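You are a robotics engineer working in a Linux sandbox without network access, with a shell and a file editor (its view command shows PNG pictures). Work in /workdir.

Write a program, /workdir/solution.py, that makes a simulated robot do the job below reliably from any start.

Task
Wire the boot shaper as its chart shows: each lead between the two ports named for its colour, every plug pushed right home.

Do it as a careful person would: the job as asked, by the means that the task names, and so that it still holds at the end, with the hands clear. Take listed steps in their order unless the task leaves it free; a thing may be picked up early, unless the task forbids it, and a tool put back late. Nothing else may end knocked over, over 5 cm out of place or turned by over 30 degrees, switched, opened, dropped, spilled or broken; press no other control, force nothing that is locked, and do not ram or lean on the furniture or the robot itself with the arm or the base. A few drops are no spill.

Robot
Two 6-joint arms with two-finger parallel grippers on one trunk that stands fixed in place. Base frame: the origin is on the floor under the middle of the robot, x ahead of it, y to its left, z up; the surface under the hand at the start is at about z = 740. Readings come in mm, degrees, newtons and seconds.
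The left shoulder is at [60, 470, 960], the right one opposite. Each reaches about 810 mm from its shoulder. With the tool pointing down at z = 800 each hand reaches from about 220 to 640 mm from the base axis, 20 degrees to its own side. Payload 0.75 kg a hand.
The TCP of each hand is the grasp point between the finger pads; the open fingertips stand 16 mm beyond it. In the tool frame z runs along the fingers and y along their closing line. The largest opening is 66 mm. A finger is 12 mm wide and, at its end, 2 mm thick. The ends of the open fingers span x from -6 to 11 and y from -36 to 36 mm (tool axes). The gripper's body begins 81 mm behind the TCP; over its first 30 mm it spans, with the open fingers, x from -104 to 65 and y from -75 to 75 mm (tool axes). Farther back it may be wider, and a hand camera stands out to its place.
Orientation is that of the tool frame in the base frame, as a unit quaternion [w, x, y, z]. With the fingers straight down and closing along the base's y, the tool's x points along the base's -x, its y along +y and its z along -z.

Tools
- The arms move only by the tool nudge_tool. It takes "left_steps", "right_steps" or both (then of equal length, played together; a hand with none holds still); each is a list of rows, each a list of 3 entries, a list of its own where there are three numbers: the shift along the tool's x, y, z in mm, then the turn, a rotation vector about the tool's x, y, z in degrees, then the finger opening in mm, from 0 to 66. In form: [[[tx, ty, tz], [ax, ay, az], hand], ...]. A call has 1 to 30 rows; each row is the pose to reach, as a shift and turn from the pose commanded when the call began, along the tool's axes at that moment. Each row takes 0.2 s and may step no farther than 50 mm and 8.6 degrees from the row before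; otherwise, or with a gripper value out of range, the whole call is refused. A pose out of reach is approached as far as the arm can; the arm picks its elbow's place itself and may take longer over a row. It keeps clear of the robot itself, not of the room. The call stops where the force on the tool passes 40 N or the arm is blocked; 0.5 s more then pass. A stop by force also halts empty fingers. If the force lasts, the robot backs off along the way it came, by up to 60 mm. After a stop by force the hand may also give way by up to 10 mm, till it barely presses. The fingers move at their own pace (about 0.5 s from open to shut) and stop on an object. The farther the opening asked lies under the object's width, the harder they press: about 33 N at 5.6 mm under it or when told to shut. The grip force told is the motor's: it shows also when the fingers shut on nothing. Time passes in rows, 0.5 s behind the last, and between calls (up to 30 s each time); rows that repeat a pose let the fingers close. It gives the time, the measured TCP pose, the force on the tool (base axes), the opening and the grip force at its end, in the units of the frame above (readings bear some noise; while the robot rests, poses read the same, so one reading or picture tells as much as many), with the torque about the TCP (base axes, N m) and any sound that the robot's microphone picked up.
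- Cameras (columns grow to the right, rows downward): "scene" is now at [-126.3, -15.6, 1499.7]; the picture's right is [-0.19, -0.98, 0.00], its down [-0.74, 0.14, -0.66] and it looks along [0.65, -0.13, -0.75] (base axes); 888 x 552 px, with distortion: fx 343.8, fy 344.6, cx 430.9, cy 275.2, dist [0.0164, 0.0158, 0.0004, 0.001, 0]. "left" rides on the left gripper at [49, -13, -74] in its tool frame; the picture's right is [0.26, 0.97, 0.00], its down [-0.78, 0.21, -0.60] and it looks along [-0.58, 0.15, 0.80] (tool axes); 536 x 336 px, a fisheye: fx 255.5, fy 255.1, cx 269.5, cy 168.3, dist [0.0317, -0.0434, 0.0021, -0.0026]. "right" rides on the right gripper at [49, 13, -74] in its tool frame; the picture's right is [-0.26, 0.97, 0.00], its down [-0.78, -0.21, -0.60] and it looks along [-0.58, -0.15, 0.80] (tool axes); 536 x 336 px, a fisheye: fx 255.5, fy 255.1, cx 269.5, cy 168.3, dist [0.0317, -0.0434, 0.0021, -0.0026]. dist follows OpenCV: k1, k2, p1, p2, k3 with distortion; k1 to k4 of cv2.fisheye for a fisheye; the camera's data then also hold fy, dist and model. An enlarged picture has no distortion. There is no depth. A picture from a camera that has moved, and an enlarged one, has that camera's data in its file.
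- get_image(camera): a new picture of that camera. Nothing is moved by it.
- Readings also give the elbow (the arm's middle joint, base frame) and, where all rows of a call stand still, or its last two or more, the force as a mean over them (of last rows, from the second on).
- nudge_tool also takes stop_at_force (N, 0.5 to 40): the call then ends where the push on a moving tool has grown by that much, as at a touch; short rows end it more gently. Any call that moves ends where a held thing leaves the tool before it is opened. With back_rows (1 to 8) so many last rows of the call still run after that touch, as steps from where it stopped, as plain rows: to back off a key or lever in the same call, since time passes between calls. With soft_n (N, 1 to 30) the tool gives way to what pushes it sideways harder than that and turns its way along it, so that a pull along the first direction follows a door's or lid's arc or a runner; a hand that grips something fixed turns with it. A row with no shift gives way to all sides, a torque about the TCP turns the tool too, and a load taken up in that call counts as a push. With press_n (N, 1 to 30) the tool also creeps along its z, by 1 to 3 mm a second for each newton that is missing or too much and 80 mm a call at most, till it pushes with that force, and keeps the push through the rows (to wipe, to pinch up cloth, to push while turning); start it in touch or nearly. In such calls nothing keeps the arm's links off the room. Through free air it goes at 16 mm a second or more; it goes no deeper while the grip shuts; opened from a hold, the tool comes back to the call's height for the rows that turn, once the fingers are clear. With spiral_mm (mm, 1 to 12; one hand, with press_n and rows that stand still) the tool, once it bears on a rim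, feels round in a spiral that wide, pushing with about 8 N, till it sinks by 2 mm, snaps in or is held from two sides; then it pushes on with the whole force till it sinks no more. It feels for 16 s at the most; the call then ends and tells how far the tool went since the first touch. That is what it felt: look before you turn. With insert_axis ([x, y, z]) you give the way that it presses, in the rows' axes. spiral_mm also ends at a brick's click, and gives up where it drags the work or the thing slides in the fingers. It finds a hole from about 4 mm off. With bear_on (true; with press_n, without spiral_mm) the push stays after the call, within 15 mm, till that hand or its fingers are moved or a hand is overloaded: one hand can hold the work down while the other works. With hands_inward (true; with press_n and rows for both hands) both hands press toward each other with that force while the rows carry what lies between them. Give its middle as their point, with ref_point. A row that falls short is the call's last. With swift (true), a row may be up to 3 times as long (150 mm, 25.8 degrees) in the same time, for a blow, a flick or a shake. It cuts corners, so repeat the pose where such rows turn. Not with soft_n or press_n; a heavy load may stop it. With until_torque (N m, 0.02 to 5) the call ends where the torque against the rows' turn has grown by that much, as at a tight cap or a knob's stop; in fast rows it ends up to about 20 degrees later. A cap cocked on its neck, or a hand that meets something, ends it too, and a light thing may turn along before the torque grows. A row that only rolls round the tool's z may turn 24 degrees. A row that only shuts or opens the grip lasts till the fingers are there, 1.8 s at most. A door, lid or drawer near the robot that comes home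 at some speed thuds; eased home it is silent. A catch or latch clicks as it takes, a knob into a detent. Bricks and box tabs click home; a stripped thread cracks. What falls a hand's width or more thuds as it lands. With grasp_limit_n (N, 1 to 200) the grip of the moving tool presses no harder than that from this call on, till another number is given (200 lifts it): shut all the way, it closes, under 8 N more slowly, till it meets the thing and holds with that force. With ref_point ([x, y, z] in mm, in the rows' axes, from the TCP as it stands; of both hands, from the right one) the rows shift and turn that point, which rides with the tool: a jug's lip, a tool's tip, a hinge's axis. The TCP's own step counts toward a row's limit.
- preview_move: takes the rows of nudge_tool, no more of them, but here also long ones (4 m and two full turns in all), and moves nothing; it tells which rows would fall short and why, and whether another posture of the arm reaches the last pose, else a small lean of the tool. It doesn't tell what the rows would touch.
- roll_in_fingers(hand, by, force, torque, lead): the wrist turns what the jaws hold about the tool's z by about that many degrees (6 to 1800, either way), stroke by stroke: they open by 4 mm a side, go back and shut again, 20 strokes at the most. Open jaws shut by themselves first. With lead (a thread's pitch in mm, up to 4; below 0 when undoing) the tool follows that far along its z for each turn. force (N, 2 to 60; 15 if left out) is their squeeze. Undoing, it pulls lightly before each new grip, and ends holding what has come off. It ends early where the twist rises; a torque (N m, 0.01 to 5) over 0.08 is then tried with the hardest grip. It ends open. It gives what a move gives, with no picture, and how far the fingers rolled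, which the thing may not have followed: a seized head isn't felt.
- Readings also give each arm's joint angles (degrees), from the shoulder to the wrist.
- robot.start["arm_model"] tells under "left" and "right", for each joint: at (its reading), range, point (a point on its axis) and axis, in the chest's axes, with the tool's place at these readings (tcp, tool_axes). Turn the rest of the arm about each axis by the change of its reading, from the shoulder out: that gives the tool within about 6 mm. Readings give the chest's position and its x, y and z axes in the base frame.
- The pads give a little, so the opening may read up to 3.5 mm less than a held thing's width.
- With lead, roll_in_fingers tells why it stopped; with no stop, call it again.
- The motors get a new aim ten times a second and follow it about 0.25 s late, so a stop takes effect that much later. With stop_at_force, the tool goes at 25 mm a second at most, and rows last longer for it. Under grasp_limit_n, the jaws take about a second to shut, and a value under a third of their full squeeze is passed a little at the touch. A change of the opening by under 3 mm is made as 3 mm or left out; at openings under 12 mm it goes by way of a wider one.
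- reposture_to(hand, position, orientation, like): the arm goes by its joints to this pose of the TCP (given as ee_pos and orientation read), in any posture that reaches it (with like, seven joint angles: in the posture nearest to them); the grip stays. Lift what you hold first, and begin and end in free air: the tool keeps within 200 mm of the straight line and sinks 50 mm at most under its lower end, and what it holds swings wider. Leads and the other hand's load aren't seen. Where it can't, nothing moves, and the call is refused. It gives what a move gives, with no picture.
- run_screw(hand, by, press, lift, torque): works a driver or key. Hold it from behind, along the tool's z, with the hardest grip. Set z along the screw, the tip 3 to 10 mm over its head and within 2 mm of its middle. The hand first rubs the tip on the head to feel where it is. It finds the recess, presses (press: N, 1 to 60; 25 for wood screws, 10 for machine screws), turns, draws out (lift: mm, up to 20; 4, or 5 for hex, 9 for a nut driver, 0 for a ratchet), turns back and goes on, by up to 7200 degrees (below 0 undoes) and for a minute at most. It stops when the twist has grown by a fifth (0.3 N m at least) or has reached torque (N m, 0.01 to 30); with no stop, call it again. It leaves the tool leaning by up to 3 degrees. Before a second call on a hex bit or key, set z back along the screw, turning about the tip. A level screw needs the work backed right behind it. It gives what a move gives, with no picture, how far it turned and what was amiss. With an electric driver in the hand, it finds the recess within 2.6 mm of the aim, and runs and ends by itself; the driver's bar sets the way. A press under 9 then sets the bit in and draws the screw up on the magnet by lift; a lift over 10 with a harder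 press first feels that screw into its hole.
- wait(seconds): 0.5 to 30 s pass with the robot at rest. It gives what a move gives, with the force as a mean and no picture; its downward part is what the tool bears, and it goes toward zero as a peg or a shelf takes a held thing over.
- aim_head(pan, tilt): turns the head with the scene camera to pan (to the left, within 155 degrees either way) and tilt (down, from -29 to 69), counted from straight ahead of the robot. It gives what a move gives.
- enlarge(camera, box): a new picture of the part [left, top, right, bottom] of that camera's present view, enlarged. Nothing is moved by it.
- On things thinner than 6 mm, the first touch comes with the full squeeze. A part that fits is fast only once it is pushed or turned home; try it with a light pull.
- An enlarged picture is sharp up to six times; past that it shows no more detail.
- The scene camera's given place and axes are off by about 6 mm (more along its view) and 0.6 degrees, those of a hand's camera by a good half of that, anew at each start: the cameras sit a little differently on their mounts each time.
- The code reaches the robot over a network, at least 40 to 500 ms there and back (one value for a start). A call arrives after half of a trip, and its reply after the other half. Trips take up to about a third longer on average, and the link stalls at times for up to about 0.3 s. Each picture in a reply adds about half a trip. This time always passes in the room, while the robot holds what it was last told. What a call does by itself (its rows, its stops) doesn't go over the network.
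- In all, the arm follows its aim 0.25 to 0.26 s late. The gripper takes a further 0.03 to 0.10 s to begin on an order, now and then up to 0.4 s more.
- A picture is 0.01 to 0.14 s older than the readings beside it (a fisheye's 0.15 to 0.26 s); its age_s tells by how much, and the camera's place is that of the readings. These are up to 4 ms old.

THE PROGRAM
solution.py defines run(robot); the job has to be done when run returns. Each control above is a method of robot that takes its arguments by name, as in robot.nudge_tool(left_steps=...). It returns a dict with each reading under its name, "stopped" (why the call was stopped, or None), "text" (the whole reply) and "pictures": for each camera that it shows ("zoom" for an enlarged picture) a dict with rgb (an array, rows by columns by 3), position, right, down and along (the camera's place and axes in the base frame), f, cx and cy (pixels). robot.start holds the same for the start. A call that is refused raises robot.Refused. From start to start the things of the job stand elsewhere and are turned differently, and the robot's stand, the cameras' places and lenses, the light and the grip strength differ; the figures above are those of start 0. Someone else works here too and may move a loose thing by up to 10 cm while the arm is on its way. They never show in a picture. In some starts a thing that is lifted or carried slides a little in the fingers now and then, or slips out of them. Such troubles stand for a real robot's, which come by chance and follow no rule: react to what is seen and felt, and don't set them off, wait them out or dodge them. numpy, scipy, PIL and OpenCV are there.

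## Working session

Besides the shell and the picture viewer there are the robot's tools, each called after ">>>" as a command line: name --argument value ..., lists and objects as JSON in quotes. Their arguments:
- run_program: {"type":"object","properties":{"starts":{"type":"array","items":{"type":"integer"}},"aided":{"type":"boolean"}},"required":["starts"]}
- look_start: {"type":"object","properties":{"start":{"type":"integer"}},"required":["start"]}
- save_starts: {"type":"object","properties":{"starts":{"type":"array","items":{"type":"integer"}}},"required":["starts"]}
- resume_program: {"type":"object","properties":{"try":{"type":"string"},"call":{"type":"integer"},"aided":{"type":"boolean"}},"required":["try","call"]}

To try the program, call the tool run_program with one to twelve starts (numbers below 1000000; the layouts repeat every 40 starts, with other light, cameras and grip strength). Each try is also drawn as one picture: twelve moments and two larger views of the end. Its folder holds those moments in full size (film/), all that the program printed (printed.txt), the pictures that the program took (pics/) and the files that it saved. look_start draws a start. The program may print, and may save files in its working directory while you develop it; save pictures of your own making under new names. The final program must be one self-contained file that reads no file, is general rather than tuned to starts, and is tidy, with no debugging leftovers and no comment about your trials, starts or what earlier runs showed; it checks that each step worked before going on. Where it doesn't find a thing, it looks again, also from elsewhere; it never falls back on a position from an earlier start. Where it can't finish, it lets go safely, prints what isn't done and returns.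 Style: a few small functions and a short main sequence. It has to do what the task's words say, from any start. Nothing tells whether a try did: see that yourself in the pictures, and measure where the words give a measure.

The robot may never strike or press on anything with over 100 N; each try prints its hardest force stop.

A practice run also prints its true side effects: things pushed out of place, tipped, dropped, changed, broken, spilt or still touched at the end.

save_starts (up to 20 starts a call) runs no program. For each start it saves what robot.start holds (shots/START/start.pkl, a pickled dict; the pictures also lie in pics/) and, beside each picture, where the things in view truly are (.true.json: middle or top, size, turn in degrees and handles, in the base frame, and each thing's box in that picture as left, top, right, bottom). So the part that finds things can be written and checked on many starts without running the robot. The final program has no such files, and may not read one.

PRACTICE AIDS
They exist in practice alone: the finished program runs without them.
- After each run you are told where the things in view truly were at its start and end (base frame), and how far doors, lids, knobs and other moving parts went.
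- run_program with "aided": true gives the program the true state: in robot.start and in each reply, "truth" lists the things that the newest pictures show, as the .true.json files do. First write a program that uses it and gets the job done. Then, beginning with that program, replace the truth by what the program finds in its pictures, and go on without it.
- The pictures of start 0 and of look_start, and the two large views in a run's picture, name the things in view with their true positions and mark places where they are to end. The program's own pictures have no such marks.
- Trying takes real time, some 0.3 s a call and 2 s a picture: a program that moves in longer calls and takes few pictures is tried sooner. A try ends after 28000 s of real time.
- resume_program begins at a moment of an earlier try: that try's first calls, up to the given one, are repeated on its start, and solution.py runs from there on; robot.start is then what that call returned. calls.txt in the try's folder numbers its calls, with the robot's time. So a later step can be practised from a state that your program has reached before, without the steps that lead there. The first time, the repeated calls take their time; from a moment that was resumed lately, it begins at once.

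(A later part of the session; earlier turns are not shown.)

```bash
cd /workdir && cat src/10* src/20* src/30*
```

```text
"""Wires the boot shaper: five leads, ten plugs, each pushed home in the port that the chart names.

Lengths are in mm. The rig's frame has its origin on the bench under the controller's START port.
A plug's frame has its origin in the middle of its body, x along the pin and z out of its upper face.
"""
from collections import namedtuple
from functools import cache, cached_property
from itertools import pairwise, product

import cv2
import numpy as np
from scipy import ndimage
from scipy.spatial.transform import Rotation

BENCH = 740.0
DECK = 43.0
UP = np.array([0.0, 0.0, 1.0])
HANDS = ("left", "right")

PORTS = {"LEFT FORM HEAT": (-3, 293), "LEFT FORM PROBE": (-3, 237), "HEAT L": (0, 113), "PROBE L": (0, 56.5),
         "START": (0, 0), "PROBE R": (0, -56.5), "HEAT R": (0, -113), "RIGHT FORM PROBE": (-3, -237),
         "RIGHT FORM HEAT": (-3, -293), "START SWITCH OUT": (-190, 0)}
CHART = {"red": ("LEFT FORM HEAT", "HEAT L"), "blue": ("RIGHT FORM HEAT", "HEAT R"),
         "yellow": ("RIGHT FORM PROBE", "PROBE R"), "green": ("LEFT FORM PROBE", "PROBE L"),
         "black": ("START SWITCH OUT", "START")}
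WIDTH = {"red": 15.0, "blue": 15.0, "green": 12.0, "yellow": 12.0, "black": 12.0}
PIN = {"red": 30.0, "blue": 30.0, "green": 14.0, "yellow": 14.0, "black": 14.0}
HALF_BODY = 14.0
DISC_RADIUS = 12.5

# The rig's solid parts as (x from, x to, y from, y to, height): controller, its display, the chart, the switch and
# its button; then on either side a form's base, its boot, the end of the bench where other things are kept, and
# the tabs by which the boxes are screwed down.
SOLIDS = [(-37, 85, -145, 145, 41), (60, 90, -145, 145, 90), (165, 300, -215, 215, 330), (-280, -169, -30, 30, 41),
          (-266, -224, -21, 21, 68)]
SOLIDS += [(x0, x1, *sorted((side * y0, side * y1)), top) for side in (-1, 1)
           for x0, x1, y0, y1, top in ((-41, 149, 204, 325, 41), (62, 155, 205, 420, 245), (-400, 300, 540, 900, 130),
                                       (10, 37, 145, 172, 6), (42, 67, 186, 355, 6), (-243, -218, 30, 54, 6))]
BUTTON = (-245, 0, 62)
PLATFORM_EDGE, PLATFORM_TOP = 190.0, 845.0


# ---------------------------------------------------------------- geometry

def unit(v):
    return np.asarray(v, float) / np.linalg.norm(v)


def turn(vector):
    """Rotation matrix of a rotation vector in degrees."""
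    return Rotation.from_rotvec(np.asarray(vector, float), degrees=True).as_matrix()


def turn_vector(R):
    return Rotation.from_matrix(R).as_rotvec(degrees=True)


def angle(a, b):
    return np.degrees(np.arccos(np.clip(unit(a) @ unit(b), -1, 1)))


def heading(degrees):
    return np.array([np.cos(np.radians(degrees)), np.sin(np.radians(degrees)), 0.0])


def axes(x, z):
    """The frame with this x axis whose z axis comes nearest to z."""
    x = unit(x)
    y = unit(np.cross(z, x))
    return np.column_stack([x, y, np.cross(x, y)])


class Pose:
    def __init__(self, p=(0, 0, 0), R=np.eye(3)):
        self.p, self.R = np.array(p, float), np.array(R, float)

    def __call__(self, points):
        return self.p + np.asarray(points, float) @ self.R.T

    def __matmul__(self, other):
        return Pose(self(other.p), self.R @ other.R)

    @property
    def inv(self):
        return Pose(-self.p @ self.R, self.R.T)

    def shifted(self, by):
        return Pose(self.p + by, self.R)


def level(pose):
    """The pose of a plug laid flat."""
    return Pose(pose.p, axes(pose.R[:, 0] * [1, 1, 0], UP))


def clearance(points, boxes):
    """How far each point stays outside all boxes, which are given as pairs of corners."""
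    points = np.asarray(points)[..., None, :]
    return np.maximum(boxes[:, 0] - points, points - boxes[:, 1]).max(-1).min(-1)


# ---------------------------------------------------------------- pictures and outline fitting

class View:
    """A picture with its camera."""

    def __init__(self, picture, shift=0.0):
        u, _, v = np.linalg.svd(np.column_stack([picture["right"], picture["down"], picture["along"]]))
        self.pose = Pose(picture["position"], u @ v).shifted(shift)
        self.rgb = np.asarray(picture["rgb"], np.float32)
        self.f = np.array([picture["f"], picture.get("fy", picture["f"])])
        self.centre = np.array([picture["cx"], picture["cy"]])
        self.dist = np.asarray(picture.get("dist", np.zeros(5)), float)
        self.fisheye = picture.get("model") == "fisheye"

    def project(self, points):
        c = self.pose.inv(points)
        k = self.dist
        if self.fisheye:
            r = np.hypot(c[..., 0], c[..., 1]) + 1e-9
            a = np.minimum(np.arctan2(r, c[..., 2]), 1.5)
            xy = c[..., :2] * (a * np.polyval(np.r_[k[3::-1], 1], a * a) / r)[..., None]
        else:
            xy = c[..., :2] / np.maximum(c[..., 2:], 1e-3)
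            x, y = xy[..., 0], xy[..., 1]
            r2 = x * x + y * y
            tangential = np.stack([2 * k[2] * x * y + k[3] * (r2 + 2 * x * x), k[2] * (r2 + 2 * y * y) + 2 * k[3] * x * y], -1)
            xy = xy * np.polyval([k[4], k[1], k[0], 1], r2)[..., None] + tangential
        return xy * self.f + self.centre

    def shows(self, uv, margin=1):
        size = np.array(self.rgb.shape[1::-1])
        return np.all((uv >= margin) & (uv <= size - 1 - margin), -1)

    def sample(self, uv):
        uv = np.clip(uv, -10, 5000).astype(np.float32)
        return cv2.remap(self.rgb, uv[..., 0], uv[..., 1], cv2.INTER_CUBIC, borderMode=cv2.BORDER_REPLICATE).clip(0, 255)


def tint(rgb, colour):
    """How much of this colour the pixels have, in grey levels."""
    r, g, b = np.moveaxis(rgb, -1, 0)
    return {"red": r - np.maximum(g, b) - np.maximum(g - b, 0), "green": g - np.maximum(r, b),
            "blue": b - np.maximum(r, g), "yellow": np.minimum(r, g) - b, "black": -(r + g + b) / 3}[colour]


def lathe(*profile):
    a = np.linspace(0, 2 * np.pi, 32, endpoint=False)
    return np.array([(x, r * np.cos(t), r * np.sin(t)) for x, r in profile for t in a])


def plug_shape(colour):
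    """Convex parts of a plug, each with the colour that tells it from its ground (None for metal)."""
    corner, half, tip = 2.5, WIDTH[colour] / 2, HALF_BODY + PIN[colour]
    ball = np.array([unit(v) for v in product((0, 0.3, 0.6, 1), repeat=3) if max(v) == 1]) * corner
    body = np.vstack([(ball + np.array([HALF_BODY, half, half]) - corner) * s for s in product((-1, 1), repeat=3)])
    radius, blunt = (3.15, 1.7) if PIN[colour] > 20 else (1.7, 0.7)
    return [(body, colour), (lathe((HALF_BODY, radius), (tip - 2, radius), (tip, blunt)), None),
            (lathe((-HALF_BODY, 4.0), (-HALF_BODY - 10, 2.6)), "black")]


def finger_shape(gap, length=30.0):
    """The last stretch of both fingers in the tool's frame."""
    wedge = [(3.2 + s * (5.1 + flare * d), gap / 2 + y + swell * d, 16 - d) for s in (-1, 1) for d in (0, length)
             for y, flare, swell in ((0.0, 0.31, 0.07), (3.3, 0.18, 0.5))]
    return [(np.array(wedge) * [1, s, 1], "black") for s in (-1, 1)]


DISC = [(lathe((0, DISC_RADIUS), (0, DISC_RADIUS))[:32] @ turn([0, 90, 0]).T, "black")]


def hull(view, points):
    uv = view.project(points).astype(np.float32)
    order = cv2.convexHull(uv, clockwise=False, returnPoints=False).ravel()
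    return order, uv[order]


def outline(view, shape, pose, hiding=()):
    """Points on the shape's visible outline (shape's frame), their normals in the picture and their parts."""
    hulls = [hull(view, pose(part)) for part, _ in shape]
    covers = [uv for _, uv in hulls] + [hull(view, part)[1] for part in hiding]
    rows = []
    for k, (order, uv) in enumerate(hulls):
        corners = shape[k][0][np.r_[order, order[0]]]
        sides = np.roll(uv, -1, 0) - uv
        length = np.linalg.norm(sides, axis=1) + 1e-9
        ends = np.r_[0, np.cumsum(length)]
        for s in np.linspace(0, ends[-1], 110, endpoint=False):
            i = np.searchsorted(ends, s, side="right") - 1
            t = (s - ends[i]) / length[i]
            at = uv[i] + t * sides[i]
            if all(cv2.pointPolygonTest(c, (float(at[0]), float(at[1])), True) < -1.5 for j, c in enumerate(covers) if j != k):
                rows.append(np.r_[corners[i] + t * (corners[i + 1] - corners[i]), sides[i, ::-1] * [1, -1] / length[i], k])
    rows = np.array(rows).reshape(-1, 6)
    rows = rows[view.shows(view.project(pose(rows[:, :3])), 3)]
    return rows[:, :3], rows[:, 3:5], rows[:, 5].astype(int)


def edge_profiles(view, uv, normals, colours, offsets):
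    """Edge strength, 0 to 1, along each normal."""
    along = normals[:, ::-1] * [1, -1]
    line = uv[:, None] + offsets[:, None] * normals[:, None]
    rgb = sum(view.sample(line + s * along[:, None]) for s in (-1.5, 0, 1.5)) / 3
    level = ndimage.gaussian_filter1d(rgb.max(2), 4, axis=1) + 25
    slope = np.zeros(line.shape[:2])
    for colour in set(colours):
        rows = np.array([c == colour for c in colours])
        fall = -ndimage.gaussian_filter1d(tint(rgb[rows], colour or "black"), 1.6, axis=1, order=1)
        slope[rows] = np.maximum(fall, 0) if colour else np.abs(fall)
    slope /= level
    return slope / (ndimage.maximum_filter1d(slope, 9, axis=1) + 0.008)


def moved(pose, step):
    return pose @ Pose(step[:3], turn(step[3:]))


def fit(view, shape, guess, spread, hiding=(), keep=None):
    """Moves the shape, within about spread (shifts and turns in its frame), onto the picture's edges.

    Returns its pose and, for each part, the share of its outline that lies on an edge.
    """
    spread = np.asarray(spread, float)
    state, shares = np.zeros(6), np.zeros(len(shape))
    random = np.random.default_rng(0)
    for starts, reach, blurs in ((150, 70, (8, 5, 3, 2, 1.2)), (20, 16, (3, 2, 1.2)), (1, 8, (1.2, 0.8))):
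        pose = moved(guess, state * spread)
        points, normals, parts = outline(view, shape, pose, hiding)
        if keep is not None:
            kept = keep(points)
            points, normals, parts = points[kept], normals[kept], parts[kept]
        if len(points) < 12:
            return guess, np.zeros(len(shape))
        uv = view.project(pose(points))
        J = np.column_stack([((view.project(moved(guess, (state + 0.01 * e) * spread)(points)) - uv) * normals).sum(1) * 100
                             for e in np.eye(6)])
        offsets = np.arange(-reach, reach + 0.1, 0.5)
        strength = edge_profiles(view, uv, normals, [shape[k][1] for k in parts], offsets)
        index = np.arange(len(points))
        steps = random.normal(size=(starts, 6)) * random.random((starts, 1)) * (1.3 if reach > 20 else 0.2)
        steps[0] = 0

        def cell(steps):
            return np.clip(np.round((steps @ J.T + reach) * 2).astype(int), 0, len(offsets) - 1)

        for blur in blurs:
            mass = ndimage.gaussian_filter1d(strength ** 3, 2 * blur, axis=1, mode="constant") + 1e-6
            aim = ndimage.gaussian_filter1d(strength ** 3 * offsets, 2 * blur, axis=1, mode="constant") / mass
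            for _ in range(5):
                at = cell(steps)
                weight = mass[index, at] / blur
                normal = np.einsum("sk,ki,kj->sij", weight, J, J, optimize=True) + np.eye(6)
                steps = np.linalg.solve(normal, ((weight * aim[index, at]) @ J - state)[..., None])[..., 0]
        found = ndimage.maximum_filter1d(strength, 3, axis=1)[index, cell(steps)]
        best = np.argmax((found ** 2).sum(1) - 1.5 * ((state + steps) ** 2).sum(1))
        state = state + steps[best]
        shares = np.array([(found[best][parts == k] > 0.5).sum() / max((parts == k).sum(), 1) for k in range(len(shape))])
    return moved(guess, state * spread), shares


# ---------------------------------------------------------------- finding the rig, the plugs and the cables

WEIGHTS = np.array([2, 1, 1])


def match_rig(view, guess, spread, ports, samples=20000):
    """Searches round guess for the rig's pose that lays these ports on dark discs.

    Returns the pose and each disc's contrast. The search turns the rig about the first port.
    """
    grey = np.log(ndimage.gaussian_filter(view.rgb.mean(2), 0.7) + 8)
    middles = np.array([(*PORTS[name], DECK) for name in ports])
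    rings = np.array([radius * heading(a) for radius in (8, 17) for a in range(0, 360, 60)])
    points = (middles[:, None] - middles[0] + rings).reshape(-1, 3)
    pivot, random = guess @ Pose(middles[0]), np.random.default_rng(0)
    states = random.normal(size=(samples, 6))
    for stir in (0.15, 0.08, 0.04, 0.02, 0.0):
        steps = states * spread
        uv = view.project(pivot(steps[:, None, :3] + points @ turn(steps[:, 3:]).transpose(0, 2, 1)))
        seen = ndimage.map_coordinates(grey, [uv[..., 1], uv[..., 0]], order=1, mode="nearest")
        inner, outer = np.moveaxis(np.sort(seen.reshape(len(states), -1, 2, 6)), 2, 0)
        contrast = (outer[..., 1:4].mean(-1) - inner[..., 3:].mean(-1)) * (outer[..., 1] > inner[..., 4])
        contrast *= view.shows(uv).reshape(len(states), -1, 12).all(-1)
        best = np.argsort(0.02 * (states ** 2).sum(1) - np.tanh(2 * contrast).sum(1))[:100]
        found = moved(pivot, steps[best[0]]) @ Pose(-middles[0]), contrast[best[0]]
        states = np.vstack([states[best], np.repeat(states[best], 30, 0) + stir * random.normal(size=(3000, 6))])
    return found


def strength(rgb, colour):
    """How plainly each pixel has this colour, whatever the light."""
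    top = rgb.max(-1) + 20
    return -0.6 * np.log(top) - np.ptp(rgb, axis=-1) / top if colour == "black" else tint(rgb, colour) / top


def plane(low, high, z):
    """A level grid of points, a millimetre apart, with x down its rows."""
    x, y = np.meshgrid(np.arange(low[0], high[0]), np.arange(low[1], high[1]), indexing="ij")
    return np.dstack([x, y, np.full(x.shape, z)])


def top_view(view, grid):
    return ndimage.gaussian_filter(view.sample(view.project(grid)), (1, 1, 0))


def spot_plugs(view, colour, grid):
    """Scores and poses of what looks like a plug of this colour lying in the grid's plane, the likeliest first."""
    rgb = top_view(view, grid)
    paint, dark = strength(rgb, colour), strength(rgb, "black")
    paint = np.maximum(paint - np.median(paint), 0)
    core = cv2.erode(paint, cv2.getStructuringElement(cv2.MORPH_ELLIPSE, (8, 8)))
    core = ndimage.gaussian_filter(core - ndimage.grey_opening(core, 27), 2.5)
    peaks = np.argwhere((core == ndimage.maximum_filter(core, 15)) & (core > 0.06))
    shifts = np.array(list(product(range(-6, 7, 2), repeat=2)))
    turns = np.array([turn(UP * a)[:2, :2].T for a in range(0, 360, 6)])
    flank, spots = WIDTH[colour] / 2 + 7, []

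    def probe(image, xs, ys):
        at = (peak + shifts)[:, None, None] + np.array(list(product(xs, ys)), float) @ turns
        return ndimage.map_coordinates(image, np.moveaxis(at, -1, 0), order=1, mode="nearest")

    for peak in peaks:
        body = probe(paint, (-10, -4, 4, 10), (-3.5, 0, 3.5))
        sides = [np.median(probe(paint, (-12, 0, 12), (s * flank,)), -1) for s in (-1, 1)]
        ground = (sides[0] + sides[1] + probe(paint, (21,), (-5, 5)).mean(-1)) / 3
        relief = probe(dark, (-18, -21), (0,)).mean(-1) - probe(dark, (18, 21), (-2, 2)).mean(-1)
        cable = probe(paint, (-29,), (-4, -2, 0, 2, 4)).max(-1) - probe(paint, (31,), (-4, -2, 0, 2, 4)).max(-1)
        score = ((body.mean(-1) + body.min(-1)) / 2 - ground) * (1 + np.clip(relief, -0.3, 0.3) + cable)
        i, j = np.unravel_index(score.argmax(), score.shape)
        spots.append((score[i, j], Pose(grid[0, 0] + (*(peak + shifts[i]), 0), turn(UP * 6 * j))))
    spots.sort(key=lambda spot: -spot[0])
    return [(score, pose) for k, (score, pose) in enumerate(spots)
            if score > 0.15 and all(np.linalg.norm(pose.p - other.p) > (30 if score < 0.6 * better else 16) for better, other in spots[:k])]


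def seek(view, shape, guesses, hiding, radius):
    """Slides the shape's outline at each guess over the picture; returns the poses that match, the best first."""
    rgb = cv2.pyrDown(view.rgb)
    clear = np.ones(rgb.shape[:2], np.float32)
    for part in hiding:
        cv2.fillConvexPoly(clear, (hull(view, part)[1] / 2).astype(np.int32), 0)
    fields = []
    for _, colour in shape:
        paint = strength(rgb, colour or "black")
        fall = -ndimage.gaussian_filter(paint, 1, (0, 1)) - 1j * ndimage.gaussian_filter(paint, 1, (1, 0))
        fall *= cv2.erode(clear, np.ones((5, 5))) / (np.abs(fall) + 0.02)
        fields.append(np.pad(fall if colour else fall ** 2, radius))
    found = []
    for guess in guesses:
        points, normals, parts = outline(view, shape, guess)
        score = np.zeros((2 * radius + 1, 2 * radius + 1))
        for (u, v), normal, k in zip((view.project(guess(points)) / 2).astype(int), normals @ (1, -1j), parts):
            window = fields[k][v:v + 2 * radius + 1, u:u + 2 * radius + 1]
            score += (window * normal).real if shape[k][1] else 0.7 * (window * normal ** 2).real
        shift = 2 * (np.array(np.unravel_index(score.argmax(), score.shape))[::-1] - radius)
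        depth = view.pose.inv(guess.p)[2]
        found.append((score.max(), guess.shifted(view.pose.R[:, :2] @ (shift * depth / view.f))))
    return [pose for _, pose in sorted(found, key=lambda match: -match[0])]


def likeness(view, colour, pose, hiding=()):
    """How well the body and the strain relief stand out from their ground, and how plainly the cable leaves at the back."""
    points, normals, parts = outline(view, plug_shape(colour), pose, hiding)
    step = 1.2 * view.f[0] / np.linalg.norm(pose.p - view.pose.p)
    if (parts == 0).sum() < 20:
        return np.zeros(3)
    rgb = view.sample(view.project(pose(points))[:, None] + step * np.array([[-1], [1]]) * normals[:, None])
    body, relief = (np.tanh(np.maximum(-np.diff(strength(rgb, name))[parts == k], 0) / 0.12).sum() / max((parts == k).sum(), 1)
                    for k, name in ((0, colour), (2, "black")))
    probes = np.array([(19, 0, 1), (21, 0, 1), (23, 0, 1), *((32, y, 0) for y in range(-4, 5, 2))])
    ends = view.sample(view.project(pose([probes * (-1, 1, 1), probes])))
    back, front = strength(ends[:, :3], "black").mean(1) + strength(ends[:, 3:], colour).max(1)
    return np.array([body, relief, np.tanh((back - front) / 0.5)])


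def sight(view, colour, guesses, hiding=(), spread=None):
    """The pose and likeness of the plug that the picture shows round about one of the guesses.

    With a spread it is looked for farther afield, and its pose is fitted.
    """
    shape = plug_shape(colour)
    starts = seek(view, shape, guesses, hiding, 45 if spread else 14)
    fits = [fit(view, shape, start, spread, hiding) for start in starts[:4]] if spread else [(start, 0) for start in starts]
    rated = [(pose, likeness(view, colour, pose, hiding), shares) for pose, shares in fits]
    return max(rated, key=lambda found: (found[1] + found[2]) @ WEIGHTS)[:2]


def swung(pose):
    """The pose of a plug on the bench, turned a little either way."""
    return [Pose(pose.p, about(2, yaw) @ pose.R) for yaw in range(-18, 19, 6)]


def cable_maps(rgb, bare):
    """For each colour, a top view in which the stretches of its cable are numbered. Black counts on the bare bench only."""
    paints = np.array([strength(rgb, colour) for colour in CHART])
    paints = np.maximum(paints - np.median(paints, (1, 2), keepdims=True), 0)
    maps = {}
    for colour, paint in zip(CHART, paints):
        ridge = paint - ndimage.grey_opening(paint, 11)
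        cable = (ridge > 0.11) & (paint == paints.max(0)) & (paint > 0.55 * ndimage.maximum_filter(paints.max(0), 7))
        stretches = ndimage.label(cable & bare if colour == "black" else cable, np.ones((3, 3)))[0]
        maps[colour] = np.where(np.bincount(stretches.ravel())[stretches] > (350 if colour == "black" else 60), stretches, 0)
    return maps


def lies_over(upper, lower):
    """Whether one cable runs through a break in the other."""
    broken = ndimage.maximum_filter(lower, 19) > ndimage.minimum_filter(np.where(lower, lower, lower.max()), 19)
    return (broken & (upper > 0)).sum() > 25


def cable_poses(points):
    """Poses along the fairly straight parts of a cable, which is given as points."""
    poses = []
    for point in points[::7]:
        near = points[np.linalg.norm(points - point, axis=1) < 12]
        if len(near) > 40 and all(np.linalg.norm(point - pose.p) > 10 for pose in poses):
            variances, ways = np.linalg.eigh(np.cov(near.T))
            if variances[2] > 9 * variances[1]:
                poses.append(Pose(near.mean(0), axes(ways[:, 2], UP)))
    return poses
```

```bash
cd /workdir && cat src/40* src/50*
```

```text
# ---------------------------------------------------------------- the arms

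SHOULDERS = {"left": np.array([60.0, 470.0, 960.0]), "right": np.array([60.0, -470.0, 960.0])}
UPPER_ARM, FOREARM, HAND_LENGTH = np.array([59.55, 0.0, 300.0]), 300.0, 199.8
JOINT_RANGES = np.array([(-170, 170), (-95, 66), (25, 160), (-168, 168), (14, 118), (-168, 168)])
JOINT_PLAY = np.array([0.14, 1.1, 0.35, 0.12, 0.2, 0.12])
JOINT_STIFFNESS = np.array([3.0, 3.3, 6.5, 1.3, 2.2, 1.0])  # N m to a degree


def about(axis, degrees):
    c, s, R = np.cos(np.radians(degrees)), np.sin(np.radians(degrees)), np.eye(3)
    i, j = (axis + 1) % 3, (axis + 2) % 3
    R[i, i], R[i, j], R[j, i], R[j, j] = c, -s, s, c
    return R


def forward(hand, q):
    upper = about(2, q[0]) @ about(1, q[1])
    fore = upper @ about(1, q[2] - 90)
    R = fore @ about(0, q[3]) @ about(1, q[4]) @ about(0, q[5]) @ about(1, 90)
    return Pose(SHOULDERS[hand] + upper @ UPPER_ARM + FOREARM * fore[:, 0] + HAND_LENGTH * R[:, 2], R)


def inverse(hand, pose):
    """Joint angles for a tool pose, elbow up and wrist bent one way; None out of reach."""
    x, y, z = pose.p - HAND_LENGTH * pose.R[:, 2] - SHOULDERS[hand]
    out, upper = np.hypot(x, y), np.linalg.norm(UPPER_ARM)
    span = np.hypot(out, z)
    cosine = (upper ** 2 + span ** 2 - FOREARM ** 2) / (2 * upper * span)
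    if abs(cosine) > 1:
        return None
    lean = np.arctan2(out, z) - np.arccos(cosine)
    waist, shoulder, fore = np.degrees([np.arctan2(y, x), lean - np.arctan2(UPPER_ARM[0], UPPER_ARM[2]),
                                        np.arctan2(out - upper * np.sin(lean), z - upper * np.cos(lean))])
    M = (about(2, waist) @ about(1, fore - 90)).T @ pose.R @ about(1, -90)
    wrist = np.degrees([np.arctan2(M[1, 0], -M[2, 0]), np.arccos(np.clip(M[0, 0], -1, 1)), np.arctan2(M[0, 1], M[0, 2])])
    return np.r_[waist, shoulder, fore - shoulder, wrist]


def between(a, b, t):
    return Pose(a.p + t * (b.p - a.p), a.R @ turn(t * turn_vector(a.R.T @ b.R)))


def rows_between(hand, a, b, step):
    """Joint angles from a to b, so close that the tool goes at most step mm and 8 degrees each time."""
    for count in range(1, 400):
        rows = np.linspace(a, b, count + 1)
        poses = (forward(hand, q) for q in rows)
        if all(np.linalg.norm(n.p - m.p) < step and np.trace(m.R.T @ n.R) > 2.981 for m, n in pairwise(poses)):
            break
    return list(rows[1:])


def levers(hand, q):
    """How far the TCP goes for a degree of each joint."""
    return np.array([forward(hand, q + 0.01 * e).p - forward(hand, q).p for e in np.eye(6)]) * 100


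def reach(hand, q, point):
    """These joint angles with the wrist's kept and the others changed to bring the TCP to the point."""
    for _ in range(4):
        J = levers(hand, q)[:3]
        q = q + np.r_[np.linalg.solve(J @ J.T + 0.3 * np.eye(3), J @ (point - forward(hand, q).p)), 0, 0, 0]
        q = np.clip(q, *JOINT_RANGES.T)
    return q


def route_over(hand, a, b, height):
    """Joint angles that lift the TCP to this height, take it straight across as the wrist turns, and lower it."""
    start, end = forward(hand, a).p, forward(hand, b).p
    knots = np.array([(*start, 0), (*start[:2], max(start[2], height), 0), (*end[:2], max(end[2], height), 1), (*end, 1)])
    scale = np.r_[np.full(3, 1 / 25), np.abs(b - a).max() / 6]
    rows = [row for m, n in pairwise(knots) for row in np.linspace(m, n, int(np.linalg.norm((n - m) * scale) + 1.99))[1:]]
    return [reach(hand, a + row[3] * (b - a), row[:3]) for row in rows[:-1]] + [b]


class Trouble(Exception):
    """A step did not work."""


class Arm:
    """One arm. Its joints sag and trail their commands, so each move leads them by what was last seen of that."""

    def __init__(self, robot, hand):
        self.robot, self.hand, self.snapped = robot, hand, False
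        self.read(robot.start)
        self.aim, self.opening = self.joints, 66.0
        self.sag, self.camera_error = np.zeros(6), np.zeros(3)

    def read(self, reply):
        w, x, y, z = reply[self.hand + "_orientation"]
        self.pose = Pose(reply[self.hand + "_ee_pos"], Rotation.from_quat([x, y, z, w]).as_matrix())
        self.joints = inverse(self.hand, self.pose)
        self.gap = reply[self.hand + "_finger_gap"]
        self.snapped |= "snap" in reply["text"]
        self.reply = reply

    def solve(self, pose):
        joints = inverse(self.hand, pose)
        if joints is None:
            raise Trouble(f"out of the {self.hand} arm's reach")
        return joints

    def command(self, aims, step=40.0, **options):
        """Plays joint commands in rows of at most step mm. False if a call was stopped."""
        rows = [row for a, b in zip([self.aim, *aims], aims) for row in rows_between(self.hand, a, b, step)]
        rows += rows[-1:] * 2
        for first in range(0, len(rows), 30):
            origin = forward(self.hand, self.aim).inv
            poses = [origin @ forward(self.hand, q) for q in rows[first:first + 30]]
            steps = [[pose.p.tolist(), turn_vector(pose.R).tolist(), float(self.opening)] for pose in poses]
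            self.read(self.robot.nudge_tool(**{self.hand + "_steps": steps}, **options))
            if self.reply["stopped"]:
                self.aim = self.joints
                return False
            self.aim = rows[first:first + 30][-1]
        return True

    def follow(self, route, step=40.0, free=True):
        """Moves through these joint angles. In free air it must get there; otherwise it may end at a touch."""
        aims, play = [], np.clip(self.aim - self.joints - self.sag, -1.5 * JOINT_PLAY - 0.1, 1.5 * JOINT_PLAY + 0.1)
        for last, q in pairwise([self.joints, *route]):
            moving = np.abs(q - last) > 0.06
            play = np.where(moving, np.sign(q - last) * JOINT_PLAY, play)
            aims.append(q + self.sag + play)
        through = self.command(aims, step)
        if free:
            if not through or np.linalg.norm(self.pose.p - forward(self.hand, route[-1]).p) > 35:
                raise Trouble(f"the {self.hand} arm was held up: {self.reply['stopped']}")
            self.sag = np.clip(self.sag + 0.7 * moving * (route[-1] - self.joints), -2.5, 2.5)

    def glide(self, goal, step=20.0, free=True):
        """Moves the tool straight to goal."""
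        count = int(max(np.linalg.norm(goal.p - self.pose.p) / step, np.linalg.norm(turn_vector(self.pose.R.T @ goal.R)) / 5)) + 1
        self.follow([self.solve(between(self.pose, goal, t)) for t in np.linspace(0, 1, count + 1)[1:]], free=free)

    def touch_down(self, pose):
        """Lowers the tool to this pose and on, step by step, until the bench holds it up; then eases off."""
        self.glide(pose.shifted(UP), step=5, free=False)
        for _ in range(7):
            last, aim = self.pose, self.aim
            if not self.command([aim + self.solve(last.shifted(-5 * UP)) - self.joints]):
                break
            if last.p[2] - self.pose.p[2] < 2.3 or self.reply[self.hand + "_contact_force"][2] > 20:
                self.command([aim])
                break

    def relax(self):
        """Stops bearing on what the tool touches."""
        self.command([self.joints + self.sag])

    def push(self, pose, force):
        """Bears for a second on what is at this pose, leading each joint by what it yields to its share of the force."""
        rest = self.solve(pose)
        torques = np.degrees(levers(self.hand, rest) @ force) / 1000
        lead = torques / JOINT_STIFFNESS + JOINT_PLAY * np.tanh(3 * torques)
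        self.command([rest + self.sag + lead] * 5 + [rest + self.sag], step=15.0)

    def settle(self, pose):
        """Commands the pose outright, which is close by, so that the command is known again."""
        like = self.reply[self.hand + "_joint angles"]
        orientation = np.roll(Rotation.from_matrix(pose.R).as_quat(), 1).tolist()
        self.read(self.robot.reposture_to(hand=self.hand, position=pose.p.tolist(), orientation=orientation, like=like))
        self.aim = self.solve(pose)

    def grip(self, opening, squeeze=200):
        self.opening = opening
        if not self.command([self.aim], grasp_limit_n=squeeze):
            self.command([self.aim])

    def look(self, box=(150, 0, 390, 260)):
        """This part of the hand camera's view, enlarged; without a box, all of it."""
        reply = self.robot.enlarge(camera=self.hand, box=list(box)) if box else self.robot.get_image(camera=self.hand)
        self.snapped |= "snap" in reply["text"]
        return View(reply["pictures"]["zoom" if box else self.hand], -self.pose.R @ self.camera_error)

    def fingers(self):
        return [self.pose(part) for part, _ in finger_shape(self.gap, 50.0)]

    def calibrate(self):
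        """Finds how the camera sits, from where it shows the open fingertips."""
        view, shape = self.look((70, 0, 470, 250)), finger_shape(self.gap)
        tries = [fit(view, shape, self.pose @ Pose(shift), (3, 3, 3, 0.3, 0.3, 0.3), keep=lambda points: points[:, 2] > -12)
                 for shift in (np.zeros(3), *4 * np.eye(3), *-4 * np.eye(3))]
        self.camera_error = self.pose.inv(max(tries, key=lambda found: found[1].sum())[0].p)


# ---------------------------------------------------------------- what is known of the bench

AHEAD = Pose((540, 50, BENCH))


def hand_points(opening):
    """Points all over the hand, in the tool's frame, and the extra room that each should have."""
    fingers = [(3 + sx * (5 + 0.35 * d), sy * (opening / 2 + y), 16 - d) for d in (0, 10, 22, 36, 50, 70)
               for y in (0, 3 + min(0.45 * d, 20)) for sx in (-1, 1) for sy in (-1, 1)]
    rail, mount = ((-24, 24), (-76, 76), (-100, -74)), ((-112, -20), (-23, 23), (-135, -92))
    camera, wrist = ((42, 66), (-26, 26), (-96, -70)), ((-32, 32), (-32, 32), (-210, -100))
    body = [point for block in (rail, mount, camera, wrist)
            for point in product(*(np.linspace(a, b, (b - a) // 33 + 2) for a, b in block))]
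    return np.array(fingers + body), np.r_[np.zeros(len(fingers)), np.full(len(body), 5.0)]


def parking(hand):
    return Pose((300, np.sign(SHOULDERS[hand][1]) * 440, 1040), axes((-1, 0, 0), -UP))


def ray_gap(view, a, b):
    """How far point b lies from the line of sight to point a."""
    return np.linalg.norm(np.cross(unit(a - view.pose.p), b - view.pose.p))


def at_height(view, points, z):
    """Where the lines of sight to these points have this height."""
    return points + (view.pose.p - points) * (z - points[..., 2:]) / (view.pose.p[2] - points[..., 2:])


class Cell:
    """The arms, the rig, the ports whose plugs are home, and the plugs and cables last seen lying about."""

    def __init__(self, robot):
        self.robot = robot
        self.arms = {hand: Arm(robot, hand) for hand in HANDS}
        self.rig, self.wide, self.view = AHEAD, None, None
        self.shift, self.shifts = np.zeros(3), []
        self.home, self.loose, self.cables = set(), {}, {}
        self.tries, self.misses, self.taken = dict.fromkeys(CHART, 0), [], []

    def port(self, name):
        return self.rig @ Pose((*PORTS[name], DECK))

    def open_ports(self, colour):
        return [name for name in CHART[colour] if name not in self.home]

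    def anchor(self, colour):
        """Where the lead is already fast, or None."""
        return next((self.port(name).p for name in CHART[colour] if name in self.home), None)

    def room(self, points):
        """How far each point stays off the rig, the plugs in it and the robot's platform."""
        posts = [(x - 8, x + 8, y - 8, y + 8, DECK + 55) for name, (x, y) in PORTS.items() if name in self.home]
        boxes = np.array([((x0, y0, -99), (x1, y1, top)) for x0, x1, y0, y1, top in SOLIDS + posts])
        platform = np.maximum(points[..., 0] - PLATFORM_EDGE, points[..., 2] - PLATFORM_TOP)
        return np.minimum(clearance(self.rig.inv(points), boxes), platform)

    def bench(self, z):
        """A grid over the part of the bench where the leads can be."""
        x, y = self.rig.p[:2].round()
        return plane((max(PLATFORM_EDGE - 30, x - 330), y - 540), (x + 110, y + 540), z)

    def travel(self, arm, goal, load=None):
        """Takes the tool to goal over the obstacles; with a load, whose far end is this point, as low as it can."""
        points = np.vstack([hand_points(arm.opening)[0], np.zeros(3) if load is None else load])

        def cost(height):
            rooms = np.array([self.room(forward(arm.hand, q)(points)).min() for q in routes[height]])
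            return 3 * (np.maximum(25 - rooms, 0) ** 2).sum() + height

        heights = range(920 if load is None else 840, 1030, 25)
        routes = {height: route_over(arm.hand, arm.joints, arm.solve(goal), height) for height in heights}
        arm.follow(routes[min(routes, key=cost)], step=45.0)

    def park(self, arm):
        pose = parking(arm.hand)
        if np.linalg.norm(arm.pose.p - pose.p) > 30:
            sag = arm.sag
            self.travel(arm, pose)
            arm.settle(pose)
            arm.sag = sag

    def clear(self):
        for arm in self.arms.values():
            self.park(arm)

    def prepare(self):
        self.clear()
        for arm in self.arms.values():
            arm.calibrate()
        self.find_rig()

    def enlarge(self, low, high):
        """The head camera's view between these corners."""
        box = np.r_[np.maximum(low, 0), np.minimum(high, self.wide.rgb.shape[1::-1])].astype(int).tolist()
        return View(self.robot.enlarge(camera="scene", box=box)["pictures"]["zoom"], self.shift)

    def find_rig(self):
        for pan, tilt in ((0, 55), (-12, 48), (12, 48)):
            self.robot.aim_head(pan=pan, tilt=tilt)
            self.wide = View(self.robot.get_image(camera="scene")["pictures"]["scene"])
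            names = sorted(PORTS, key=lambda name: name != "START")
            self.rig, contrasts = match_rig(self.wide, AHEAD, (60, 100, 0, 0, 0, 3), names)
            if (contrasts > 0.2).sum() >= 7:
                return
        raise Trouble("the boot shaper was not found")

    def survey(self):
        """Looks over the bench from the head, whose view is shifted to agree with what the hands have seen so far."""
        self.clear()
        if self.shifts:
            change = np.median(self.shifts, 0) * (1, 1, 0) - self.shift
            self.shift, self.rig, self.wide.pose = self.shift + change, self.rig.shifted(change), self.wide.pose.shifted(change)
        corners = self.wide.project([(x, self.rig.p[1] + y, BENCH) for x in (PLATFORM_EDGE, self.rig.p[0] + 110) for y in (-560, 560)])
        first, self.view = self.view is None, self.enlarge(corners.min(0), corners.max(0))
        if first:
            self.rig = match_rig(self.view, self.rig, (4, 4, 0, 0, 0, 1), list(PORTS))[0]
        self.loose = {colour: self.candidates(self.view, colour)[:len(self.open_ports(colour))] for colour in CHART}
        self.cables = self.trace(self.view, self.bench(BENCH + 2))

    def trace(self, view, grid, hiding=()):
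        """The maps of the cables over this grid."""
        coarse = grid[::4, ::4]
        bare = np.minimum(self.room(coarse), self.room(at_height(view, coarse, BENCH + 35))) > 10
        for part in hiding:
            corners = hull(view, part)[1]
            bare &= [[cv2.pointPolygonTest(corners, uv, True) < -20 for uv in row] for row in view.project(coarse).tolist()]
        return cable_maps(top_view(view, grid), bare.repeat(4, 0).repeat(4, 1)[:grid.shape[0], :grid.shape[1]])

    def missed(self, colour, pose, within):
        """How often a hand has failed to see a plug here that points this way, give or take so many degrees."""
        return sum(name == colour and np.linalg.norm(pose.p - other.p) < 15 and angle(pose.R[:, 0], other.R[:, 0]) <= within
                   for name, other in self.misses)

    def candidates(self, view, colour):
        """What looks like a loose plug of this colour in a picture of the bench, the likeliest first."""
        if not self.open_ports(colour):
            return []
        fixed = [(self.port(name)((0, 0, z)), 18) for name in self.home for z in (5, 20, 35)]
        fixed += [(self.port(name).p, 16) for name in PORTS if colour == "black"] + [(self.rig(BUTTON), 26)]
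        found = []
        for score, pose in spot_plugs(view, colour, self.bench(BENCH + WIDTH[colour] / 2)):
            on_deck = Pose(at_height(view, pose.p, pose.p[2] + DECK), pose.R)
            if self.room(on_deck.p - 12 * UP) < -2 and on_deck.p[0] > PLATFORM_EDGE:
                pose = on_deck
            if self.room(pose.p) > -4 and all(ray_gap(view, pose.p, point) > radius for point, radius in fixed):
                found.append((score * 0.7 ** self.missed(colour, pose, 180), pose))
        return [pose for score, pose in sorted(found, key=lambda spot: -spot[0]) if score > 0.25]

    def examine(self, view, colour, guess):
        """The score and pose of a plug at guess. One whose mate is in a port may be standing on its pin's tip."""
        found = []
        for yaw, pitch in product((0, 180), (0,) if self.anchor(colour) is None else (0, 40)):
            z = guess.p[2] + pitch * (PIN[colour] + 10) / 72
            way = Pose(at_height(view, guess.p, z), guess.R @ about(2, yaw) @ about(1, pitch))
            pose, rating = sight(view, colour, swung(way))
            pose = Pose(at_height(view, pose.p, z), level(pose).R)
            found.append((rating @ WEIGHTS * (rating[0] > 0.72) - 0.4 * self.missed(colour, pose, 45), pose))
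        return max(found, key=lambda sighting: sighting[0])

    def confirm(self, colour, view=None):
        """Keeps those candidates that prove to be plugs, in the given picture or else in close-ups from the head."""
        plugs = []
        for guess in self.candidates(view or self.view, colour)[:5]:
            middle = self.wide.project(guess.p)
            score, pose = self.examine(view or self.enlarge(middle - (74, 46), middle + (74, 46)), colour, guess)
            if score > 2.7 and all(np.linalg.norm(pose.p - plug.p) > 12 for plug in plugs):
                plugs.append(pose)
            if len(plugs) == len(self.open_ports(colour)):
                break
        self.loose[colour] = plugs

    def search(self, colour):
        """Looks with the hands' cameras where the platform and the switch hide the bench from the head."""
        side = np.sign(sum(PORTS[name][1] for name in CHART[colour]) or 1)
        for y in side * np.array([400, 200, -200, -400]):
            arm = self.arms["left" if y > 0 else "right"]
            self.travel(arm, Pose((300, y, 930), axes((0, np.sign(y), 0), -UP)))
            self.confirm(colour, arm.look((90, 0, 450, 230)))
            if abs(y) < 300:
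                self.park(arm)
            if self.loose[colour]:
                break
```

```bash
cd /workdir && cat src/60*
```

```text
# ---------------------------------------------------------------- planning

SPAN = 320.0  # a carried plug drags its mate along from this far
SLACK = 255.0  # how far from its port the other end of a lead can be carried
TETHER = 195.0  # and how near it is drawn when it is let go
BACK = 90.0
TILTS = (72, 55, 90)
BODY, NECK, CABLE = 3, 23, 45  # how far behind a plug's middle the fingers take it
PIVOT, LIMIT = 30.0, 700.0
PAD = np.array([3.0, 0.0, 9.5])


def cheapest(options):
    return min(options, key=lambda option: option[0], default=(np.inf, None))


class Grasp:
    """A way to take a lying plug: the angle from its pin to the fingers, the hand's yaw about it, its roll, and where."""

    def __init__(self, colour, tilt=55, yaw=0, roll=0, rear=BODY):
        self.colour, self.tilt, self.rear, self.turned = colour, tilt, rear, 180 * (abs(yaw) > 90)
        self.pivotable = rear == BODY and not self.turned
        self.insertable = self.pivotable and tilt == 55 and abs(roll) < 20
        width, skew = WIDTH[colour] if rear == BODY else 7.0, np.radians(abs(abs(yaw) - self.turned))
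        self.opening = width / np.cos(skew) + 12 * np.tan(skew) + 14
        R = about(2, yaw) @ about(0, roll) @ about(1, tilt - 90) @ about(0, 180)
        tips = np.array(list(product((-2, 8), (-width / 2 - 3, width / 2 + 3), (16,)))) @ R.T
        self.tool = Pose((*((-rear, 0, 0) - R @ PAD)[:2], 2.5 - WIDTH[colour] / 2 - tips[:, 2].min()), R)
        self.points, self.margins = hand_points(self.opening)
        self.cost = 50 * skew + 1.5 * abs(roll) + 1.5 * (rear - BODY)

    @cached_property
    def squared(self):
        """The grasp once the fingers have squared the plug."""
        return Grasp(self.colour, self.tilt, self.turned, 0, self.rear)


@cache
def all_grasps(colour):
    ways = product(TILTS, (0, -15, 15, -30, 30, 180, -165, 165, -150, 150), (0, -15, 15, -30, 30), (BODY, NECK, CABLE))
    return sorted((Grasp(colour, *way) for way in ways), key=lambda grasp: grasp.cost)


def strain(hand, tool, back=BACK):
    """The cost of the postures at this tool pose and on the way in along the fingers; infinite out of range."""
    postures = [inverse(hand, tool @ Pose((0, 0, -d))) for d in (0, back)]
    if any(q is None for q in postures) or np.abs(postures[0] - postures[1]).max() > 70:
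        return np.inf
    spare = min(np.min([q - JOINT_RANGES[:, 0], JOINT_RANGES[:, 1] - q]) for q in postures)
    return np.inf if spare < 2 else 2 * max(14 - spare, 0)


def grasp_cost(cell, hand, target, grasp):
    """How awkward this grasp is on a plug, or a piece of cable, that lies so; infinite where it cannot be done."""
    tool = target @ grasp.tool
    cost = strain(hand, tool)
    if cost == np.inf:
        return cost
    points = tool(grasp.points)
    way = np.array([points, points - 40 * tool.R[:, 2]])
    rooms = cell.room(way) - grasp.margins
    if (rooms < np.where(way[..., 2] < BENCH + DECK, -5, 1)).any() or (points[:, 2] - 2 * grasp.margins).min() < BENCH - 9:
        return np.inf
    others = [other((x, 0, 0)) for plugs in cell.loose.values() for other in plugs for x in (-8, 8)
              if np.linalg.norm(other.p - target.p) > 8]
    crowding = max(14 - np.linalg.norm(points[:, None] - others, axis=2).min(), 0) if others else 0
    repeats = sum(np.linalg.norm(tool.p - taken.p) < 15 and np.trace(tool.R.T @ taken.R) > 2.9 for taken in cell.taken)
    return cost + grasp.cost + 4 * max(12 - rooms.min(), 0) + 25 * max(2 - rooms.min(), 0) + 6 * crowding + 70 * repeats


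def upright(disc, azimuth, gap=0.0):
    """A plug's pose over a port, its upper face toward a hand that points this way; at gap 0 it is home."""
    return Pose(disc((0, 0, HALF_BODY + gap)), axes(-disc.R[:, 2], -heading(azimuth)))


def stance(cell, hand, port, held):
    """The cost and azimuth of the best way for this hand to put a plug, held so, into the port."""
    (points, margins), best = hand_points(28.0), (np.inf, None)
    for azimuth in range(-130, 131, 5):
        tool = upright(cell.port(port), azimuth) @ held.inv
        cost = strain(hand, tool, 110.0)
        if cost < np.inf:
            clear = (cell.room(tool(points)) - margins)[points[:, 2] < -10].min()
            cost += 3 * max(70 - inverse(hand, tool)[2], 0) + 3 * max(10 - clear, 0) + abs(azimuth) / 5
            best = cheapest([best, (cost if clear > -3 else np.inf, azimuth)])
    return best


def distance(a, b):
    """On the level."""
    return np.hypot(*(a - b)[:2])


def trailing(cell, plug, point, slack=SPAN):
    """Where a loose plug comes to lie when its mate is taken to the point, and the cost of that."""
    way = (plug.p - point) * (1, 1, 0)
    drag = np.linalg.norm(way) - slack
    if drag <= 0:
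        return plug, 0.2 * max(-0.3 * slack - drag, 0)
    end = Pose(plug.p - drag * unit(way), axes(way, UP))
    return end, 0.15 * drag + 70 * (cell.room(np.linspace(plug.p, end.p, 8)[1:]).min() < 10)


Move = namedtuple("Move", "hand target grasp spot port by_cable", defaults=[False])


class Plan:
    """Weighs what to do next with a lead.

    In a move, a hand takes a plug or the cable and goes to a spot on the bench, to a port, or by the one to the other.
    """

    def __init__(self, cell, colour):
        self.cell, self.colour, self.ports, self.anchor = cell, colour, cell.open_ports(colour), cell.anchor(colour)
        self.pressing, self.slanted, self.steep = (Grasp(colour, tilt) for tilt in (51, 55, 90))
        self.stances = {}
        for port in self.ports:
            costs = {hand: stance(cell, hand, port, self.slanted.tool.inv)[0] for hand in HANDS}
            self.stances |= {(hand, port): cost - min(costs.values()) for hand, cost in costs.items() if cost < np.inf}

    def takes(self, target):
        """The cost, hand and grasp of the cheapest workable grasp of each kind."""
        kinds = {}
        for grasp, hand in product(all_grasps(self.colour), HANDS):
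            kind = hand, grasp.tilt, grasp.turned, grasp.pivotable, grasp.insertable
            best = kinds.get(kind, (np.inf,))
            if grasp.cost < best[0]:
                kinds[kind] = cheapest([best, (grasp_cost(self.cell, hand, target, grasp), hand, grasp)])
        return [take for take in kinds.values() if take[0] < np.inf]

    def onward(self, hand, mate):
        """The cost and name of the best port for a plug in this hand, with what that does to the mate."""
        ways = []
        for port in self.ports:
            cost, point = self.stances.get((hand, port), np.inf), self.cell.port(port).p
            if mate and cost < np.inf:
                end, drag = trailing(self.cell, mate, point, TETHER)
                cost += drag + 2.5 * max(55 - self.cell.room(end.p), 0) + 2 * max(170 - distance(mate.p, point), 0)
            ways.append((cost, port))
        return cheapest(ways)

    def within(self, point, length):
        return self.anchor is None or distance(point, self.anchor) < length

    def free_points(self, room):
        """Points of the bench that have this much room and that the lead can reach."""
        grid = self.cell.bench(BENCH + WIDTH[self.colour] / 2)[:-170:22, ::30].reshape(-1, 3)
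        grid = grid[(self.cell.room(grid) > room) & (grid[:, 0] > max(PLATFORM_EDGE + 80, self.cell.rig.p[0] - 280))]
        return [point for point in grid if self.within(point, SLACK)]

    def places(self, plug, mate):
        """The cost of bringing the plug to each free point, its pose there in line with its cable, and the mate's."""
        others = [other.p for plugs in self.cell.loose.values() for other in plugs if other is not plug]
        cables = self.cell.bench(BENCH)[sum(self.cell.cables[colour] for colour in CHART if colour != self.colour) > 0][::10]
        for point in self.free_points(45):
            end, cost = trailing(self.cell, mate or plug @ Pose((-240, 0, 0)), point)
            tail = end.p if self.anchor is None else self.anchor
            cost = cost if self.anchor is None else 0.3 * max(180 - distance(point, tail), 0)
            cost += 0.08 * distance(point, plug.p) + 0.5 * max(80 - self.cell.room(point), 0)
            cost += sum(1.5 * max(70 - distance(point, other), 0) for other in others)
            cost += 1.5 * (40 - np.linalg.norm(cables - point, axis=1).min(initial=40))
            yield cost, Pose(point, axes((point - tail) * (1, 1, 0), UP)), mate and end

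    def pivot(self, hand, places):
        """The cost, spot and port of the best way for this hand to swivel its plug on the bench and go on to a port."""
        best = (LIMIT, None, None)
        for cost, place, mate in places:
            onward, port = self.onward(hand, mate) if cost < best[0] else (np.inf, None)
            for yaw in range(-105, 106, 15):
                taut = 0 if self.anchor is None else max(distance(place.p, self.anchor) + 0.6 * abs(yaw) - SLACK + 20, 0)
                total = PIVOT + cost + onward + 0.3 * abs(yaw) + taut
                if total < best[0]:
                    laid = place @ Pose(R=about(2, yaw))
                    best = cheapest([best, (total + grasp_cost(self.cell, hand, laid, self.pressing), laid @ self.pressing.tool, port)])
        return best

    def prospect(self, plug, mate):
        """The cost of going on with a plug that is to lie so, which its cable may swing either way."""
        costs = np.full(3, 260 + 0.3 * min(abs(plug.p[1] - self.cell.port(port).p[1]) for port in self.ports))
        for hand in {hand for hand, _ in self.stances}:
            takes = [min(grasp_cost(self.cell, hand, plug @ Pose(R=about(2, yaw)), grasp) + extra
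                         for grasp, extra in ((self.slanted, 0), (self.steep, PIVOT + 20))) for yaw in (-30, 0, 30)]
            costs = np.minimum(costs, self.onward(hand, mate)[0] + np.array(takes))
        return costs.mean()

    def insertion(self, plug, mate, takes, places):
        """The best move that ends with this plug in a port."""
        best = (LIMIT, None)
        for hand in {hand for hand, _ in self.stances}:
            onward, port = self.onward(hand, mate)
            for kind, (cost, spot, port) in (("insertable", (onward, None, port)), ("pivotable", self.pivot(hand, places))):
                best = cheapest([best] + [(cost + take, Move(hand, plug, grasp, spot, port))
                                          for take, by, grasp in takes if by == hand and getattr(grasp, kind)])
        return best

    def relocation(self, plug, takes, places, limit):
        """The best move, under this cost, that lays the plug where the lead is easier to go on with."""
        best = (limit, None)
        for cost, place, mate in places:
            if cost + min(take[0] for take in takes) < best[0] and distance(place.p, plug.p) > 50 and self.within(place.p, TETHER + 10):
                cost += min(self.prospect(place, mate), self.prospect(mate, place) if mate else np.inf)
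                for (take, hand, grasp), yaw in product(takes, (0, -25, 25, -50, 50)):
                    total, laid = cost + take + 0.5 * abs(yaw), place @ Pose(R=about(2, yaw))
                    if total < best[0]:
                        total += grasp_cost(self.cell, hand, laid, grasp.squared) - grasp.squared.cost
                        best = cheapest([best, (total, Move(hand, plug, grasp, laid @ grasp.squared.tool, None))])
        return best

    def plug_move(self):
        """The best move of one of the loose plugs, or None."""
        plugs, best, toll = self.cell.loose[self.colour], (LIMIT, None), 70 + 15 * self.cell.tries[self.colour]
        for plug in plugs:
            mate, takes = next((other for other in plugs if other is not plug), None), self.takes(plug)
            if takes:
                places = sorted(self.places(plug, mate), key=lambda place: place[0])
                best = cheapest([best, self.insertion(plug, mate, takes, places)])
                cost, move = self.relocation(plug, takes, places, best[0] - toll if best[1] else LIMIT)
                best = (cost + toll, move) if move else best
        return best[1]

    def tug(self):
        """A move that takes the cable near an end that is hidden or hemmed in, and draws that end into the open; or None."""
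        cell, best = self.cell, (np.inf, None)
        points = cell.bench(BENCH + WIDTH[self.colour] / 2)[cell.cables[self.colour] > 0]
        if not len(points):
            return None
        if cell.loose[self.colour]:
            end = cell.loose[self.colour][cell.tries[self.colour] % len(cell.loose[self.colour])].p
        else:
            end = points[cell.room(points).argmin() if self.anchor is None else np.linalg.norm(points - self.anchor, axis=1).argmax()]
        shifts = sorted((point - end for point in self.free_points(70) if distance(point, end) > 70), key=np.linalg.norm)[:12]
        for piece in sorted(cable_poses(points), key=lambda piece: distance(piece.p, end)):
            far = 0.6 * abs(distance(piece.p, end) - 50)
            for (take, hand, grasp), shift in product(self.takes(piece) if far < best[0] else (), shifts):
                laid, cost = piece.shifted(shift * (1, 1, 0)), far + take + 0.3 * np.linalg.norm(shift) + (90 - grasp.tilt)
                if cost < best[0] and grasp.rear == BODY and (self.within(laid.p, 190) or not self.within(piece.p, distance(laid.p, self.anchor))):
                    best = cheapest([best, (cost + grasp_cost(cell, hand, laid, grasp), Move(hand, piece, grasp, laid @ grasp.tool, None, True))])
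        return best[1]
```

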